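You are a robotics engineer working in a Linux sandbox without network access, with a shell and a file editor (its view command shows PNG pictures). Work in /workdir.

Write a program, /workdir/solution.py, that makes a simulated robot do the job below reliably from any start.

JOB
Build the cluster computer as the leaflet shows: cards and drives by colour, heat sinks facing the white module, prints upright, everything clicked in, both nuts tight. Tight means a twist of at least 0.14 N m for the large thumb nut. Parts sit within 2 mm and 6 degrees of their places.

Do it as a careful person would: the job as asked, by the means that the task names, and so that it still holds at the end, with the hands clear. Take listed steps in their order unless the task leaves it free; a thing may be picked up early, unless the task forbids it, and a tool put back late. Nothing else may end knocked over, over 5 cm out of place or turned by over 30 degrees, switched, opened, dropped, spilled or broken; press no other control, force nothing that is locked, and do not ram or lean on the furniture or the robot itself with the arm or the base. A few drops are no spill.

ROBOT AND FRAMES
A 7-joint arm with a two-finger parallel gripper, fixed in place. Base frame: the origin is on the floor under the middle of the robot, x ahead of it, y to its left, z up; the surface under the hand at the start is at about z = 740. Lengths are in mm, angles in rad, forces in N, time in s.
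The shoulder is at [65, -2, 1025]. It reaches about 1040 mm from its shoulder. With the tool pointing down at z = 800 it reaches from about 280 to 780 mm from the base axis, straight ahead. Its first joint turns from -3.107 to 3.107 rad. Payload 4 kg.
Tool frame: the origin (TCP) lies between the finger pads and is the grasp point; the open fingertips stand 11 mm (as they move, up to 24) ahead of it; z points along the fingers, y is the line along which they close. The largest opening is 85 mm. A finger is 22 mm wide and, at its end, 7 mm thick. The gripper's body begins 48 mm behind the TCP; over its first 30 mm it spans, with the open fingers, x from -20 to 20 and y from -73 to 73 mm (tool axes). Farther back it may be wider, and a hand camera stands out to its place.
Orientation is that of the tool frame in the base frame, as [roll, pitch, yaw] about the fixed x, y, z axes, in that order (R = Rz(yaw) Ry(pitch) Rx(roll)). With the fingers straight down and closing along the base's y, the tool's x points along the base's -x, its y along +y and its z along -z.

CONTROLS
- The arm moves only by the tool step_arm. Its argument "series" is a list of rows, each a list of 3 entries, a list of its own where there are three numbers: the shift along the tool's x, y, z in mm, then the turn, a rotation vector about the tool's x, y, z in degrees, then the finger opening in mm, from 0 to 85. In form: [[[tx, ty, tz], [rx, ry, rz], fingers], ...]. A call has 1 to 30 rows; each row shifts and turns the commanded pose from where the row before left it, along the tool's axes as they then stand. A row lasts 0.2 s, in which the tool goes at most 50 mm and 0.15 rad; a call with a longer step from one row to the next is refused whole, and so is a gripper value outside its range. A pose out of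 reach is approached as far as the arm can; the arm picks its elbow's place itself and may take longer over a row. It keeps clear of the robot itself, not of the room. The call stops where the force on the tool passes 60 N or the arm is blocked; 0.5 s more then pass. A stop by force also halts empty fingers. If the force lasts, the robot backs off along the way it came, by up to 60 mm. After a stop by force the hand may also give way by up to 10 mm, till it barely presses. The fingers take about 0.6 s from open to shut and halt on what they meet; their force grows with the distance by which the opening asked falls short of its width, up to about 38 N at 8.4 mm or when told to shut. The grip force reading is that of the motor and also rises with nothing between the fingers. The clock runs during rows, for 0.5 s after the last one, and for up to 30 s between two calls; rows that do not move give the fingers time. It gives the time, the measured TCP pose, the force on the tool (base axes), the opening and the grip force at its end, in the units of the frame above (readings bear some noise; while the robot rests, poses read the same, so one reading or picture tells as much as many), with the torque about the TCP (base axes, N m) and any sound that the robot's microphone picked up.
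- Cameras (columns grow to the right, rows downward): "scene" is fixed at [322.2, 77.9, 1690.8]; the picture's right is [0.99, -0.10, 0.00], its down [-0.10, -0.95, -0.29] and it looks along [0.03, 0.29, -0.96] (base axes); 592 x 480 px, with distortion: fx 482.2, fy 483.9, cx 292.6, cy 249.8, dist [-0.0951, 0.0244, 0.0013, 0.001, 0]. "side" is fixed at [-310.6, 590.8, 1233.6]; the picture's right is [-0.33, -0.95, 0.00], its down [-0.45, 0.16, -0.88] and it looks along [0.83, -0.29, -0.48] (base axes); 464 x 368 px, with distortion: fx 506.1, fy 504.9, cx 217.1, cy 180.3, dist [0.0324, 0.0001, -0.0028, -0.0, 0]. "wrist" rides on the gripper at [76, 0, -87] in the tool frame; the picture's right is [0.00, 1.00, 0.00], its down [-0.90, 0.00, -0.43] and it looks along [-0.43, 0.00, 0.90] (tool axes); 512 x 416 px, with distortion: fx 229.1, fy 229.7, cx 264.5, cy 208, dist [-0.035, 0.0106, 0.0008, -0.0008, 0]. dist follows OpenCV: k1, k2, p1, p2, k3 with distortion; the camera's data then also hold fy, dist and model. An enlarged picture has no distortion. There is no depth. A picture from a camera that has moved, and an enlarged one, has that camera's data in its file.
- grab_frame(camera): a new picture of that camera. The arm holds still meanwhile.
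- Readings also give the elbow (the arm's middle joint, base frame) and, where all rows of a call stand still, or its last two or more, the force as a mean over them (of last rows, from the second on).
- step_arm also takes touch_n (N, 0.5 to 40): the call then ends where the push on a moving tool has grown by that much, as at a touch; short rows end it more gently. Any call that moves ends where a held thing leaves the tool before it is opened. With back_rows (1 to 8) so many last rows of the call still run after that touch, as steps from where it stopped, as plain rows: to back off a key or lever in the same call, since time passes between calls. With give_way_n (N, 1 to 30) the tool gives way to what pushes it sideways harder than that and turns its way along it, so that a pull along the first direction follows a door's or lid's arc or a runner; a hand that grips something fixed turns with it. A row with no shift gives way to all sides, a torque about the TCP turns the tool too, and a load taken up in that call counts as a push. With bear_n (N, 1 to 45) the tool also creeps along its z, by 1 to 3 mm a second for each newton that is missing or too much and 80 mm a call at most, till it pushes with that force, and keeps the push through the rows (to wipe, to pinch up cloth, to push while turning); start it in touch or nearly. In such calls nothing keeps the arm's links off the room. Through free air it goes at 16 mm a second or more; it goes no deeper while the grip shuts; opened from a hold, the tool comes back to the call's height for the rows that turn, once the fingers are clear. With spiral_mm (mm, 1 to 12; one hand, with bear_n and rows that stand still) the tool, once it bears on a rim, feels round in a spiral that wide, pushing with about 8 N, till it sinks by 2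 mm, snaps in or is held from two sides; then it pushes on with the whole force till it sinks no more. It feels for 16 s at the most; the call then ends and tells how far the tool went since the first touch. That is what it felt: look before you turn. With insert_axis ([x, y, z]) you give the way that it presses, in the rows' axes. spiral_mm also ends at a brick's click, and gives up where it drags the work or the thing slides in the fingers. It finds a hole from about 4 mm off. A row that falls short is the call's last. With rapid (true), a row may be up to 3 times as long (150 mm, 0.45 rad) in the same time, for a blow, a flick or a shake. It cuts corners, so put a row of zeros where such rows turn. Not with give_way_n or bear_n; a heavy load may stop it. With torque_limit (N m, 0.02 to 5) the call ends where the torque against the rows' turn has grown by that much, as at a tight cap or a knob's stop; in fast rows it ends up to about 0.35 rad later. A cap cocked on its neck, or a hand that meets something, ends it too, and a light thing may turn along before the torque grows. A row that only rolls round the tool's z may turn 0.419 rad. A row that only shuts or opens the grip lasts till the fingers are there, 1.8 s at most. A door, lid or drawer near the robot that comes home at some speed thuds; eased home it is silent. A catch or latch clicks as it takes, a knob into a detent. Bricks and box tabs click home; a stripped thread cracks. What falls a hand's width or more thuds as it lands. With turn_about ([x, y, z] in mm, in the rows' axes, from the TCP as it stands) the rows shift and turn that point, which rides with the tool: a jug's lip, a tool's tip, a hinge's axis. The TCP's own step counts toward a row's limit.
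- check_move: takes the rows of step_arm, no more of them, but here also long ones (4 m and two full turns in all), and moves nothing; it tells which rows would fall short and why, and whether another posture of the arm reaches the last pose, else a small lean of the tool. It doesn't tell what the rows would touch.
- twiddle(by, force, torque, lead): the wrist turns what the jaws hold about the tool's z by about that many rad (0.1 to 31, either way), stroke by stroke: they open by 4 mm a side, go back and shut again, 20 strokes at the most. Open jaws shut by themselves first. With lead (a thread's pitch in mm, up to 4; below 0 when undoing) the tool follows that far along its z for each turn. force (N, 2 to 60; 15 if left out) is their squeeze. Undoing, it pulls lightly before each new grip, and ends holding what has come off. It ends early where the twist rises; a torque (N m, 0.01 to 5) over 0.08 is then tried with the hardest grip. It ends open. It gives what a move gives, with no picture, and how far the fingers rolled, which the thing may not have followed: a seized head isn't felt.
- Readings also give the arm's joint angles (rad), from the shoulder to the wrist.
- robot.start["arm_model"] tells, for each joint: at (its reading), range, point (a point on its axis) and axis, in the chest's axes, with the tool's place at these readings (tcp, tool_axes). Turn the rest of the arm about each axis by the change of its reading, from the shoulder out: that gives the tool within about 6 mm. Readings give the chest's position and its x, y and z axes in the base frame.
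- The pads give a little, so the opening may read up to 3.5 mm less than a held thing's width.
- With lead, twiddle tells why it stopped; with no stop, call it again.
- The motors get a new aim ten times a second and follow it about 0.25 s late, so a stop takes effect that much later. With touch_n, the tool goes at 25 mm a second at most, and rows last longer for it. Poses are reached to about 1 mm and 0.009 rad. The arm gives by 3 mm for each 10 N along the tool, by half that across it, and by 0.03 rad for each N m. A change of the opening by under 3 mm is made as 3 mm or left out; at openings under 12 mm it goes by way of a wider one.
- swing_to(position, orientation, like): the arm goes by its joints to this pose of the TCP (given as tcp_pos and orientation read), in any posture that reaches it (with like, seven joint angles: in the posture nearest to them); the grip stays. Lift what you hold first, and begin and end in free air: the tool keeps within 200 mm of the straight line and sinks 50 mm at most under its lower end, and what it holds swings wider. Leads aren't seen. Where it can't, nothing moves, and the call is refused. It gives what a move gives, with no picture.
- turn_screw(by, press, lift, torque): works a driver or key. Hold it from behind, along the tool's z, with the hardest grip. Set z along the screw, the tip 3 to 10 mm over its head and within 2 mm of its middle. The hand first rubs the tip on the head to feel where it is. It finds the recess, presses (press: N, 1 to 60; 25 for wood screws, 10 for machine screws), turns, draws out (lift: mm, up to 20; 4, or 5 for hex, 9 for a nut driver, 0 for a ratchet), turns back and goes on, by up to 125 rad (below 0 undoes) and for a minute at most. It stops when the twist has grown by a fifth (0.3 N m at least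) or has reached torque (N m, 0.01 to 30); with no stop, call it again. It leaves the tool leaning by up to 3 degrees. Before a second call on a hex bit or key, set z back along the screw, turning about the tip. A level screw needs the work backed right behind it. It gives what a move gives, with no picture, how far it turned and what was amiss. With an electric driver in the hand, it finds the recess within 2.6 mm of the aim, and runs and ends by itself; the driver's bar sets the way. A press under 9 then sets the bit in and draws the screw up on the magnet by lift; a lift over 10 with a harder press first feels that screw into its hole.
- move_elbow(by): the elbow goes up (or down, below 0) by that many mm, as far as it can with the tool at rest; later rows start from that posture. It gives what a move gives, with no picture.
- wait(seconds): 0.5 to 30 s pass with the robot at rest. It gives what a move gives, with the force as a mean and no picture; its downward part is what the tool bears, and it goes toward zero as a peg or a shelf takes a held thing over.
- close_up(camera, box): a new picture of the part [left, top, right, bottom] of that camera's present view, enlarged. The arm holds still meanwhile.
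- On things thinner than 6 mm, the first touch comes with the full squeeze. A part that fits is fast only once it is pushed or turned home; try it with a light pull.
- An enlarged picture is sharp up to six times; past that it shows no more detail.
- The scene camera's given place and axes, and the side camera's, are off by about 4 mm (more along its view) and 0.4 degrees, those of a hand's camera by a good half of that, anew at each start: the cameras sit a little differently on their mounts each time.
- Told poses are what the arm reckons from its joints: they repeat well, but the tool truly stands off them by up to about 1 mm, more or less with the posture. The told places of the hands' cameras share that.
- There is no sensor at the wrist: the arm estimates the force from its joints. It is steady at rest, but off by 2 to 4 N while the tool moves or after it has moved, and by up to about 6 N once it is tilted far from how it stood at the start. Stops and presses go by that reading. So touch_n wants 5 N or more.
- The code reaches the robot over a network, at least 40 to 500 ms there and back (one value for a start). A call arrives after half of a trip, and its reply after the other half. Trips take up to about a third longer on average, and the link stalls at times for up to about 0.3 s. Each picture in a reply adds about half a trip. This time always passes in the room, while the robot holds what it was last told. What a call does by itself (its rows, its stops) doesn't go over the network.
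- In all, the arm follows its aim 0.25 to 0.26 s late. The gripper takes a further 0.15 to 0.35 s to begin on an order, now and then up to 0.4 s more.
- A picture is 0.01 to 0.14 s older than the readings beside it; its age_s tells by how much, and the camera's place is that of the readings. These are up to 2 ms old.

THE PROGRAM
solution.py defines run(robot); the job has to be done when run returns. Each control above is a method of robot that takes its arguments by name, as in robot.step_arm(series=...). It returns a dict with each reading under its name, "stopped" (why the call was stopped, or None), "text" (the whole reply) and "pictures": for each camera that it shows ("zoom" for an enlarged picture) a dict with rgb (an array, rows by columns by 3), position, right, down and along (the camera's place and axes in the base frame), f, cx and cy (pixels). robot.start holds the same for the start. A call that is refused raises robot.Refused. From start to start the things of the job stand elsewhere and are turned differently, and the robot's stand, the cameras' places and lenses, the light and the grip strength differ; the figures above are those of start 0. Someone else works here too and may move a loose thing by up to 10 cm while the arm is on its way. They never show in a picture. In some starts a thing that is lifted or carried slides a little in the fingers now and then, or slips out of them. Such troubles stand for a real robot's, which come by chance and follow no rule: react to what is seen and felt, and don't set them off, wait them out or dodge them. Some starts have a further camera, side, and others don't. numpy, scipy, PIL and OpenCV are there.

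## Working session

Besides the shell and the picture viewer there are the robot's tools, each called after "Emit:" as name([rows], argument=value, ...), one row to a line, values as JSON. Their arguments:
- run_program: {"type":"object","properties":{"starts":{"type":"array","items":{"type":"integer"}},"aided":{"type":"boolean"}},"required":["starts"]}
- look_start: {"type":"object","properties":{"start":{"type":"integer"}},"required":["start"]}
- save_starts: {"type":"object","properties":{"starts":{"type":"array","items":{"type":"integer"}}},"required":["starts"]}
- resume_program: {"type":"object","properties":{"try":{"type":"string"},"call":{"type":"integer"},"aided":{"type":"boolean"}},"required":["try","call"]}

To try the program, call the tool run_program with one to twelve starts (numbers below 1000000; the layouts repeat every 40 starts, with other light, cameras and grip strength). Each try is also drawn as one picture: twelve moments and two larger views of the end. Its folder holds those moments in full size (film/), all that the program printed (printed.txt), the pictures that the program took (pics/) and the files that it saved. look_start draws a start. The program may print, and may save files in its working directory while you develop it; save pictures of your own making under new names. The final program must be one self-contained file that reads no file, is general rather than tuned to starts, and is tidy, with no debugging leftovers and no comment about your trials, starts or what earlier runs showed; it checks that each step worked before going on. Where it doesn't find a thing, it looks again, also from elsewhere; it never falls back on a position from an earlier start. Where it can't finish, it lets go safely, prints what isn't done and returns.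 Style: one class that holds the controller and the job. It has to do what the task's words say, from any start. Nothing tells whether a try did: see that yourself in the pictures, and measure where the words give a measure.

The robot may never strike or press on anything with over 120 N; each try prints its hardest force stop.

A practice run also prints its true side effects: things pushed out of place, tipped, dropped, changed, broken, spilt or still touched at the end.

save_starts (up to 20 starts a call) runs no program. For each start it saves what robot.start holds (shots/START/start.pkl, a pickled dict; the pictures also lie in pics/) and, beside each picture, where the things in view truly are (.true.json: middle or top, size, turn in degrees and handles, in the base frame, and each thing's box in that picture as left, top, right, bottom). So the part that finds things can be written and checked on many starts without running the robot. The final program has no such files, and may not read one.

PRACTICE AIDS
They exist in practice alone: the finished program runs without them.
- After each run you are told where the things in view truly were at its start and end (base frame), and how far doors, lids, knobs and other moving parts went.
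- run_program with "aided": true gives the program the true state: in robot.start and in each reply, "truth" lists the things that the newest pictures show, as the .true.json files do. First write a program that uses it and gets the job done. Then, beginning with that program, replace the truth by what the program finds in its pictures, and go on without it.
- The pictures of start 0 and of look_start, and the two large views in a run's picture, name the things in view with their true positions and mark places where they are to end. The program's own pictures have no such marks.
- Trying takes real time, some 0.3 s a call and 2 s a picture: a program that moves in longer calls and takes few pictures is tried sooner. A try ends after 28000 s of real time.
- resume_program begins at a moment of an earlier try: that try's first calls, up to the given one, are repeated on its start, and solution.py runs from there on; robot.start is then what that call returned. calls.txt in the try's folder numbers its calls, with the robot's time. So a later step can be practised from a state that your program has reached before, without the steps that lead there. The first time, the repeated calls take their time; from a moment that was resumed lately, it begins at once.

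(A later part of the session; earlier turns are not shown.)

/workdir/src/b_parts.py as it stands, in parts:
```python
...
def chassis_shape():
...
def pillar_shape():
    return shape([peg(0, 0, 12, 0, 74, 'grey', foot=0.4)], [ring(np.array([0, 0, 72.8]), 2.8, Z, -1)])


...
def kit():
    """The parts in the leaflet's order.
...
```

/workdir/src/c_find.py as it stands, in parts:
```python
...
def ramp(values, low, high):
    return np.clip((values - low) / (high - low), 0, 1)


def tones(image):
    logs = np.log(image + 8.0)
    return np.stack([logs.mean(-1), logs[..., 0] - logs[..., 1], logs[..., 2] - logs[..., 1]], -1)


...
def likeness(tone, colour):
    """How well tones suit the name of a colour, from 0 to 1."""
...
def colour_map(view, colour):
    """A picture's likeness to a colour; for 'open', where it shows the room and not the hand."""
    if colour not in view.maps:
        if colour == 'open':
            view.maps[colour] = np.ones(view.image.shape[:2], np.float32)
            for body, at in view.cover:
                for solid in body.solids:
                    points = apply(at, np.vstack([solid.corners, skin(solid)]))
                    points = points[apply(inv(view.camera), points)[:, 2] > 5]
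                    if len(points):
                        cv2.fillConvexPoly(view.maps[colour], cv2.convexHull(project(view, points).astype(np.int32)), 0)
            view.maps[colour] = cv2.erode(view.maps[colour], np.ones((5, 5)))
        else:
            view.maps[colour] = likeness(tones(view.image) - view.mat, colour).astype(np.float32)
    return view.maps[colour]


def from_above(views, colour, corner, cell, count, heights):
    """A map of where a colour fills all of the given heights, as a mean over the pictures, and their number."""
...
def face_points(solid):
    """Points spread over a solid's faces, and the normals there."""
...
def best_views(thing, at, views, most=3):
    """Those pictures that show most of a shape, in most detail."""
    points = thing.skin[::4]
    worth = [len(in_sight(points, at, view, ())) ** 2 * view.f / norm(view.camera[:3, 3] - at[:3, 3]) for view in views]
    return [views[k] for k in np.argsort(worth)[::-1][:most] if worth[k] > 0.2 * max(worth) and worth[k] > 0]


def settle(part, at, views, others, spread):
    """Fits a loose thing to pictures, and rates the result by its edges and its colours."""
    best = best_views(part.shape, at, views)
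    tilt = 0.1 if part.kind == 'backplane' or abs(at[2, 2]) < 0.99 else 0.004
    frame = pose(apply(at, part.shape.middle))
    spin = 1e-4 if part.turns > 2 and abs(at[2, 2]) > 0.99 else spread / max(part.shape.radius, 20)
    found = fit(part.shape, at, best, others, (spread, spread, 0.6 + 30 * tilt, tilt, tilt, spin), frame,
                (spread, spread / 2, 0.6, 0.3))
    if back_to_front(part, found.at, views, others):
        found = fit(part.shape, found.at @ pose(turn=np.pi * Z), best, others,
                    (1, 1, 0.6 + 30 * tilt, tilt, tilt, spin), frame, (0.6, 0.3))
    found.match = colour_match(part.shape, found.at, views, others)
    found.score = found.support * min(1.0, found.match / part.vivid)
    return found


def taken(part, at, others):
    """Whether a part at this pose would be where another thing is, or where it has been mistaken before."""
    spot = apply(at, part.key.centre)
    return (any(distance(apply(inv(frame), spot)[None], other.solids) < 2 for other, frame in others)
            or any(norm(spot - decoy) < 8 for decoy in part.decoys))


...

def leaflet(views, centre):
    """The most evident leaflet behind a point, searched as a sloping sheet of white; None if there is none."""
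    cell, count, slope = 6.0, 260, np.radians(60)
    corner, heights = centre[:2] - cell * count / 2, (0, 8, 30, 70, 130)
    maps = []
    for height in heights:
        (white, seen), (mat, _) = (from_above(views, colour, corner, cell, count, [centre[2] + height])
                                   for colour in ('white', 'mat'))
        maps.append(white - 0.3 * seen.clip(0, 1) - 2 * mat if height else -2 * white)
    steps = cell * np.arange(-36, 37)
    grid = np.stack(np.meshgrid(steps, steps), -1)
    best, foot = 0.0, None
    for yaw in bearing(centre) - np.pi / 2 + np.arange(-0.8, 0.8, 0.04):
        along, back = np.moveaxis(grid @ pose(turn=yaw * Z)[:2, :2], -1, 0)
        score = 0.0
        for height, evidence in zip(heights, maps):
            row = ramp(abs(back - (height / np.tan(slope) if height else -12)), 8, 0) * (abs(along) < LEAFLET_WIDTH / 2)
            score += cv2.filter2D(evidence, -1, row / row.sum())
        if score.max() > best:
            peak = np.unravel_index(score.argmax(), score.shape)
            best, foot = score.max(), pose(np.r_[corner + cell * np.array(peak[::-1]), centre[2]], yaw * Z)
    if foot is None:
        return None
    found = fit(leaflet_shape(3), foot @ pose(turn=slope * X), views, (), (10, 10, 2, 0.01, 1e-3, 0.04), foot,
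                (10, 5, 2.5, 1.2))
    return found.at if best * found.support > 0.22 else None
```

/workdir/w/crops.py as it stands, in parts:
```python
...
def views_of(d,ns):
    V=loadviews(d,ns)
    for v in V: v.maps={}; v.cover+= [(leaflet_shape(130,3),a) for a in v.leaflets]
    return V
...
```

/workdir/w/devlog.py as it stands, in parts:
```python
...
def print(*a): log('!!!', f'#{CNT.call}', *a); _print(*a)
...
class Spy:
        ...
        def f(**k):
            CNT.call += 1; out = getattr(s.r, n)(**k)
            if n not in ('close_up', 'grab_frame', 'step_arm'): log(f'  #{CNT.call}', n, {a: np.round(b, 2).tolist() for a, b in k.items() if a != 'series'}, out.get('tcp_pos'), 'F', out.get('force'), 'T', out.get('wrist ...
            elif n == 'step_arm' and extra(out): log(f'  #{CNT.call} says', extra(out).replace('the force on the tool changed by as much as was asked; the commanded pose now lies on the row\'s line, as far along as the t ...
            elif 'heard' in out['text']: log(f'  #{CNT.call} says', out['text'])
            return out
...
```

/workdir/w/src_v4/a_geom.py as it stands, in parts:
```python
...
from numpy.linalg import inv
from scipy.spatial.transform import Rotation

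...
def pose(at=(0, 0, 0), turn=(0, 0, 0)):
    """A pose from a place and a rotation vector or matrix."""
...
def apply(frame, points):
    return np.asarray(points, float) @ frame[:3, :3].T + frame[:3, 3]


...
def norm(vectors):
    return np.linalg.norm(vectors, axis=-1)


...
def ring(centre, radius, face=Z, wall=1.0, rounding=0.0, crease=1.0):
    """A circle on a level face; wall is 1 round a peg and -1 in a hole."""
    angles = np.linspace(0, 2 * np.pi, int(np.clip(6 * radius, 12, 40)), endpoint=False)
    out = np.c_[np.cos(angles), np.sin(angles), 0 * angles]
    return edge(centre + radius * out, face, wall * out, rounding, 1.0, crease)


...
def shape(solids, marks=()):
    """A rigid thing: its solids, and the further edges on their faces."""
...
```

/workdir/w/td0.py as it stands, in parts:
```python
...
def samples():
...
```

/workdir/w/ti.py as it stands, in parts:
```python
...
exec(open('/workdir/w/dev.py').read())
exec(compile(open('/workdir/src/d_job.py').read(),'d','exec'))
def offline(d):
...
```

View /workdir/w/m.png

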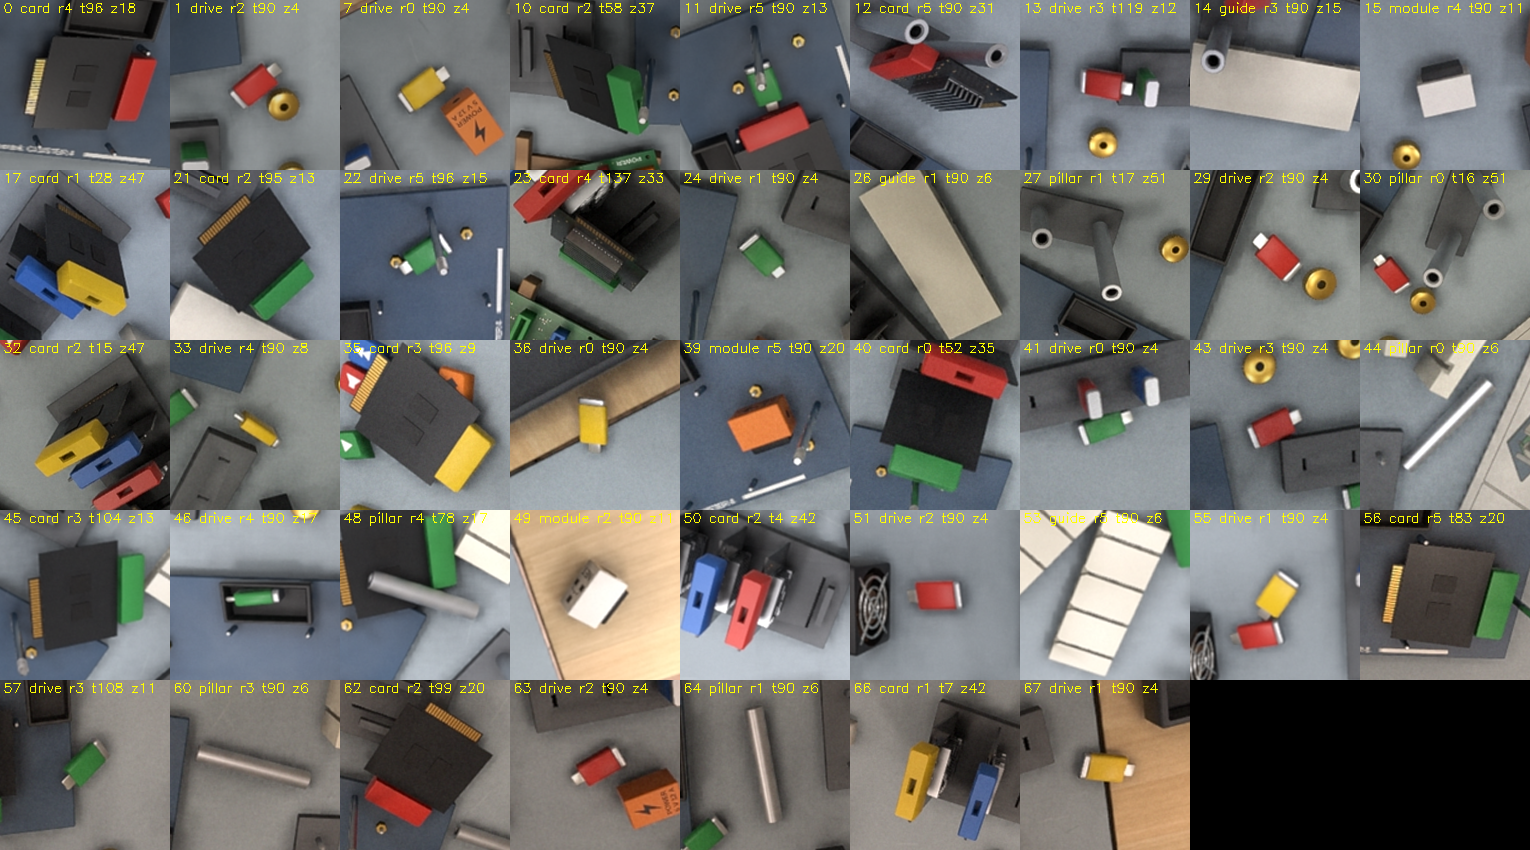

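```bash
cd /workdir
python3 - <<'E'
def sub(f,a,b):
    s=open(f).read(); assert s.count(a)==1,(f,a,s.count(a)); open(f,'w').write(s.replace(a,b))
B='src/b_parts.py'; C='src/c_find.py'; D='src/d_job.py'
sub(C,'''def settle(part, at, views, others, spread):
    """Fits a loose thing to pictures, and rates the result by its edges and its colours."""
    best = best_views(part.shape, at, views)
    tilt = 0.1 if part.kind == 'backplane' or abs(at[2, 2]) < 0.99 else 0.004
''','''def settle(part, at, views, others, spread, tilt=None):
    """Fits a loose thing to pictures, and rates the result by its edges and its colours."""
    best = best_views(part.shape, at, views)
    tilt = tilt or (0.1 if part.kind == 'backplane' else 0.004 if at[2, 2] > 0.9999 else 0.02)
''')
sub(C,'''def leaflet(views, centre):''','''def tumbles(thing, views, centre, radius):
    """Poses of any attitude and height at which a shape fills the space where the pictures agree on its colours.

    Many random poses are each improved by random steps; they come back with the best first.
    """
    random, cell, levels, count = np.random.default_rng(0), 2.0, 64, int(radius)
    corner, body = centre - (radius, radius, 0), thing.solids[0]
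    colours = sorted({solid.colour for solid in thing.solids} - {None})
    space = np.array([[from_above(views, colour.replace('grey', 'gleam'), corner, cell, count, [centre[2] + cell * level])[0]
                       for level in range(levels)] for colour in colours]).transpose(0, 3, 2, 1) ** 2
    probes = []
    for solid in thing.solids:
        points, normals = face_points(solid)
        if solid.colour:
            share = 1.0 if solid is body else 0.4 / (len(colours) - 1)
            probes.append((points[::2] - normals[::2] * np.minimum(0.5 * solid.half, 3), solid.colour, share))
        if solid is body:
            probes.append((points + 3 * normals, solid.colour, -0.7))
    points = np.vstack([points for points, _, _ in probes]) - body.centre
    layers = np.concatenate([[colours.index(colour)] * len(points) for points, colour, _ in probes])
    weights = np.concatenate([[share / len(points)] * len(points) for points, _, share in probes])

    def rating(places, turns):
        matrices = turns.as_matrix()
        cells = np.rint((points @ matrices.transpose(0, 2, 1) + (places - corner)[:, None]) / cell).astype(int)
        lowest = (matrices[:, 2] @ (thing.corners - body.centre).T).min(1) + places[:, 2] - centre[2]
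        cells = np.moveaxis(cells.clip(0, np.array(space.shape[1:]) - 1), -1, 0)
        return space[(layers, *cells)] @ weights + lowest.clip(None, 0) / 30

    filled = space[colours.index(body.colour)]
    chance = (filled ** 3 / (gaussian_filter(filled ** 3, body.half.max() / cell) + 0.002) + 1e-9).ravel().astype(float)
    places = corner + cell * np.c_[np.unravel_index(random.choice(chance.size, 1500, p=chance / chance.sum()), filled.shape)]
    turns = Rotation.from_quat(random.normal(size=(len(places), 4)))
    ratings = rating(places, turns)
    for size in np.geomspace(1, 0.08, 90):
        shifted = places + random.normal(0, size * (3 + body.half.max() / 6), places.shape)
        turned = turns * Rotation.from_rotvec(random.normal(0, size * 0.45, places.shape) * (random.random(places.shape) < 0.6))
        trial = rating(shifted, turned)
        better = trial > ratings
        places[better], turns[better], ratings[better] = shifted[better], turned[better], trial[better]
    return [pose(places[k], turns[k].as_matrix()) @ pose(-body.centre) for k in np.argsort(-ratings) if ratings[k] > 0.03]


def search_fallen(part, views, centre, radius, others):
    """Like search, for a part that may lie or lean in any way."""
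    middle, guesses = part.shape.solids[0].centre, []
    for at in tumbles(part.shape, views, centre, radius):
        near = [guess for guess in guesses if norm(apply(guess, middle) - apply(at, middle)) < 25]
        if len(guesses) < 60 and len(near) < 20 and not taken(part, at, others):
            if all(norm(apply(guess, part.shape.corners) - apply(at, part.shape.corners)).max() > 7 for guess in near):
                guesses.append(at)
    places = sorted((settle(part, at, views, others, 4.0, 0.15) for at in guesses), key=lambda found: -found.score)
    places += [settle(part, found.at @ pose(middle, np.pi * axis) @ pose(-middle), views, others, 2.5, 0.1)
               for found in places[:5] for axis in (X, Y, Z, 0 * Z)]
    return sorted((found for found in places if not taken(part, found.at, others)), key=lambda found: -found.score)


def leaflet(views, centre):''')
sub(C,'''        else:
            view.maps[colour] = likeness(''','''        elif colour == 'gleam':
            light, width = tones(view.image)[..., 0], int(16 * view.f / (view.camera[2, 3] - 740)) | 1
            ridges = cv2.morphologyEx(light, cv2.MORPH_TOPHAT, cv2.getStructuringElement(cv2.MORPH_ELLIPSE, (width, width)))
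            view.maps[colour] = (ramp(ridges, 0.04, 0.2) * colour_map(view, 'grey')).astype(np.float32)
        else:
            view.maps[colour] = likeness(''')
sub('src/a_geom.py','from scipy.spatial.transform','from scipy.ndimage import gaussian_filter\nfrom scipy.spatial.transform')
sub(B,'''[ring(np.array([0, 0, 72.8]), 2.8, Z, -1)])''','''[ring(72.8 * Z, 2.8, Z, -1), ring(1.2 * Z, 2.8, -Z, -1)])''')
E
cat > w/tf.py <<'E'
from td0 import *
import time
S=samples(); ids=eval(sys.argv[1]); out=[]
for i in ids:
    e=S[i]; t=e['t']; P=kit(); p=P[e['k']]
    if t is None: continue
    V=views_of(e['run'],range(e['views'][0],e['views'][1]+1)); others=[(q.shape,at) for q,at in zip(P,e['parts']) if at is not None]+[(chassis_shape(),V[0].chassis)]
    t0=time.time(); R=search_fallen(p,V,e['spot'],220,others); c=np.array(t['centre'])
    def err(f): return norm(apply(f.at,p.shape.middle)-c), abs(np.degrees(np.arccos(f.at[2,2]))-t['tilt'])
    good=[f for f in R if err(f)[0]<4 and (err(f)[1]<7 or p.kind in('pillar','fan','plate'))]; bad=[f for f in R if err(f)[0]>30]; amb=[f for f in R if not any(f is g for g in good+bad)]
    ok=bool(good) and good[0] is R[0]
    print(i,p.name,f"t{t['tilt']}",'ok  ' if ok else 'FAIL',f'good {good[0].score:.2f} ({good[0].support:.2f}/{good[0].match:.2f}) err {err(good[0])[0]:.1f} {err(good[0])[1]:.0f}' if good else 'good -',f'near {amb[0].score:.2f} {err(amb[0])[0]:.0f} {err(amb[0])[1]:.0f}' if amb else '',f'far {bad[0].score:.2f}' if bad else '',f'{time.time()-t0:.0f}s',flush=True)
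E
cd w; export OMP_NUM_THREADS=1 OPENBLAS_NUM_THREADS=1; timeout 570 python3 tf.py 'range(0,34)' > tf_a.txt 2>&1 & timeout 570 python3 tf.py 'range(34,68)' > tf_b.txt 2>&1; wait; cat tf_a.txt tf_b.txt
```

```text
0 red card t96 ok   good 0.68 (0.68/0.98) err 1.2 1 near 0.61 5 0 far 0.39 14s
1 red drive t90 ok   good 0.77 (0.77/0.98) err 2.3 3 near 0.76 2 9 far 0.60 11s
2 pillar t0 FAIL good -  far 0.54 10s
3 guide t0 ok   good 0.74 (0.74/0.94) err 1.6 0 near 0.70 2 180 far 0.45 11s
4 white module t0 ok   good 0.77 (0.77/0.99) err 1.4 1 near 0.73 7 179 far 0.43 8s
5 plate t0 ok   good 0.82 (0.82/1.00) err 0.7 179 near 0.49 9 176 far 0.58 10s
6 yellow card t0 ok   good 0.77 (0.77/0.82) err 0.6 0 near 0.51 9 9 far 0.43 12s
7 yellow drive t90 FAIL good 0.69 (0.69/0.95) err 1.3 2 near 0.71 3 8 far 0.55 6s
8 fan t0 ok   good 0.78 (0.78/1.00) err 0.9 1 near 0.58 5 10 far 0.59 7s
10 green card t58 ok   good 0.69 (0.69/0.92) err 0.9 0 near 0.65 5 1 far 0.38 13s
11 green drive t90 FAIL good 0.73 (0.73/0.96) err 2.4 6 near 0.75 2 9 far 0.71 8s
12 red card t90 ok   good 0.73 (0.73/0.70) err 1.2 1 near 0.72 4 0 far 0.65 13s
13 red drive t119 ok   good 0.73 (0.73/0.98) err 1.9 3 near 0.70 2 59 far 0.60 8s
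14 guide t90 ok   good 0.73 (0.73/0.99) err 0.8 2 near 0.63 4 14 far 0.45 11s
15 white module t90 ok   good 0.77 (0.77/0.98) err 1.1 0 near 0.77 4 90 far 0.61 7s
16 plate t0 ok   good 0.84 (0.84/1.00) err 0.8 180 near 0.48 14 1 far 0.42 9s
17 yellow card t28 FAIL good - near 0.49 1 7 far 0.59 11s
18 yellow drive t0 ok   good 0.75 (0.75/0.55) err 0.9 1 near 0.52 11 81 far 0.63 5s
19 fan t0 ok   good 0.83 (0.83/1.00) err 0.7 179 near 0.57 7 26 far 0.57 6s
21 green card t95 ok   good 0.60 (0.60/0.99) err 1.0 2 near 0.52 10 5 far 0.59 10s
22 green drive t96 FAIL good 0.60 (0.60/0.98) err 3.6 1 near 0.71 1 15 far 0.66 6s
23 green card t137 ok   good 0.67 (0.67/0.89) err 0.7 1 near 0.52 10 16 far 0.45 15s
24 green drive t90 FAIL good 0.71 (0.71/0.97) err 1.0 3 near 0.72 1 7 far 0.70 7s
25 fan t0 ok   good 0.72 (0.72/1.00) err 0.9 91 near 0.62 6 21 far 0.58 7s
26 guide t90 ok   good 0.71 (0.71/0.97) err 1.6 3 near 0.64 3 10 far 0.47 10s
27 pillar t17 FAIL good -  far 0.67 6s
28 white module t0 ok   good 0.76 (0.76/0.99) err 1.3 1 near 0.74 5 90 far 0.59 8s
29 red drive t90 ok   good 0.76 (0.76/0.94) err 1.4 6 near 0.74 2 10 far 0.62 6s
30 pillar t16 FAIL good -  far 0.73 7s
31 guide t0 ok   good 0.78 (0.78/0.95) err 0.9 0 near 0.73 3 177 far 0.73 11s
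32 yellow card t15 ok   good 0.74 (0.74/0.82) err 0.3 1 near 0.57 2 7 far 0.47 12s
33 yellow drive t90 ok   good 0.71 (0.71/0.93) err 2.5 5 near 0.68 3 9 far 0.54 6s
34 backplane t0 FAIL good 0.70 (0.70/0.90) err 2.0 2 near 0.75 11 180 far 0.40 27s
35 yellow card t96 ok   good 0.65 (0.65/0.90) err 2.2 1 near 0.64 5 6 far 0.46 13s
36 yellow drive t90 ok   good 0.62 (0.62/0.99) err 2.2 0 near 0.61 2 16 far 0.53 7s
37 pillar t0 FAIL good - near 0.56 5 9 far 0.68 7s
38 guide t0 ok   good 0.76 (0.76/0.98) err 1.4 1 near 0.73 1 179 far 0.55 10s
39 orange module t90 FAIL good 0.82 (0.82/0.97) err 1.2 0 near 0.82 3 90 far 0.35 10s
40 green card t52 ok   good 0.71 (0.71/0.87) err 1.5 3 near 0.66 5 0 far 0.46 12s
41 green drive t90 ok   good 0.75 (0.75/0.93) err 1.1 5 near 0.69 5 3 far 0.66 6s
43 red drive t90 ok   good 0.74 (0.74/0.96) err 0.6 3 near 0.61 4 2 far 0.60 6s
44 pillar t90 FAIL good - near 0.71 4 0 far 0.70 6s
45 green card t104 FAIL good - near 0.42 21 4 far 0.38 13s
46 green drive t90 FAIL good - near 0.66 2 43 far 0.74 8s
47 fan t0 ok   good 0.80 (0.80/1.00) err 1.6 89 near 0.50 12 91 far 0.50 7s
48 pillar t78 ok   good 0.65 (0.65/0.98) err 0.9 23 near 0.52 23 11 far 0.49 8s
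49 white module t90 ok   good 0.77 (0.77/0.90) err 0.6 1 near 0.76 5 2 far 0.64 7s
50 red card t4 ok   good 0.72 (0.72/0.77) err 2.0 0 near 0.49 11 9 far 0.42 11s
51 red drive t90 ok   good 0.71 (0.71/0.91) err 3.2 1 near 0.66 5 2 far 0.59 6s
52 pillar t0 FAIL good - near 0.40 29 160 far 0.67 6s
53 guide t90 FAIL good 0.73 (0.73/0.99) err 0.9 1 near 0.63 17 1 far 0.81 9s
54 yellow card t0 ok   good 0.70 (0.70/0.77) err 2.0 2 near 0.63 5 3 far 0.53 10s
55 yellow drive t90 ok   good 0.70 (0.70/0.98) err 2.3 6 near 0.68 4 3 far 0.61 6s
56 green card t83 ok   good 0.63 (0.63/0.97) err 1.2 4 near 0.62 7 7 far 0.41 13s
57 green drive t108 FAIL good 0.66 (0.66/0.98) err 1.8 3 near 0.74 2 18 far 0.65 8s
58 fan t0 ok   good 0.78 (0.78/1.00) err 2.3 1 near 0.50 6 45 far 0.53 7s
59 guide t0 ok   good 0.77 (0.77/0.93) err 1.8 0 near 0.71 2 180 far 0.50 9s
60 pillar t90 ok   good 0.71 (0.71/1.00) err 3.3 1 near 0.50 5 8 far 0.69 8s
61 white module t0 ok   good 0.79 (0.79/0.99) err 1.6 1 near 0.74 6 90 far 0.57 9s
62 red card t99 ok   good 0.59 (0.59/0.99) err 1.6 1 near 0.54 4 0 far 0.40 15s
63 red drive t90 ok   good 0.77 (0.77/0.94) err 1.5 3  far 0.69 7s
64 pillar t90 FAIL good 0.68 (0.68/1.00) err 2.1 0 near 0.69 4 1 far 0.75 8s
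65 guide t0 FAIL good 0.75 (0.75/0.97) err 2.0 0 near 0.71 2 180 far 0.79 10s
66 yellow card t7 ok   good 0.77 (0.77/0.76) err 1.5 1 near 0.52 12 28 far 0.47 9s
67 yellow drive t90 ok   good 0.69 (0.69/0.95) err 1.9 2 near 0.66 5 0 far 0.55 5s
```

```bash
cd /workdir; ls; ls w src; wc -l src/*.py
```

```text
pics
runs
shots
solution.py
src
start0
w
src:
a_geom.py
b_parts.py
c_find.py
d_job.py

w:
__pycache__
ba.py
ba2.py
base.py
base2.py
brief.sh
colours.pkl
crop.py
crops.py
data.py
det0.png
det14.png
det15.png
det163.png
det168.png
det169.png
det171.png
det174.png
det181.png
det182.png
det188.png
det189.png
det192.png
det196.png
det199.png
det2.png
det5.png
det9.png
dev.py
devlog.py
drop.py
fit_back.pkl
fit_card.pkl
fit_drive.pkl
fit_fan.pkl
fit_guide.pkl
fit_nut.pkl
fit_orange.pkl
fit_pillar.pkl
fit_plate.pkl
fit_white.pkl
fix0.pkl
ims.pkl
ins.py
lay.py
lay2.py
m.png
m0.png
m2.png
m20.png
m3.png
m4.png
m_chassis.py
m_parts.py
mk.sh
mods.pkl
mont.py
quick.py
show.py
src_v1
src_v2
src_v3
src_v4
t1.py
t2.py
t3.py
t4.py
t5.py
t6.py
t7.py
t8.py
tc.py
td.py
td0.py
td1.txt
td2.txt
tda.sh
tf.py
tf_a.txt
tf_b.txt
ti.py
tia.sh
tl.py
tm.py
tm2.py
tm3.py
tp.py
tp1.txt
tp2.txt
tp_a.txt
tp_b.txt
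  426 src/a_geom.py
  170 src/b_parts.py
  303 src/c_find.py
  670 src/d_job.py
 1569 total
```

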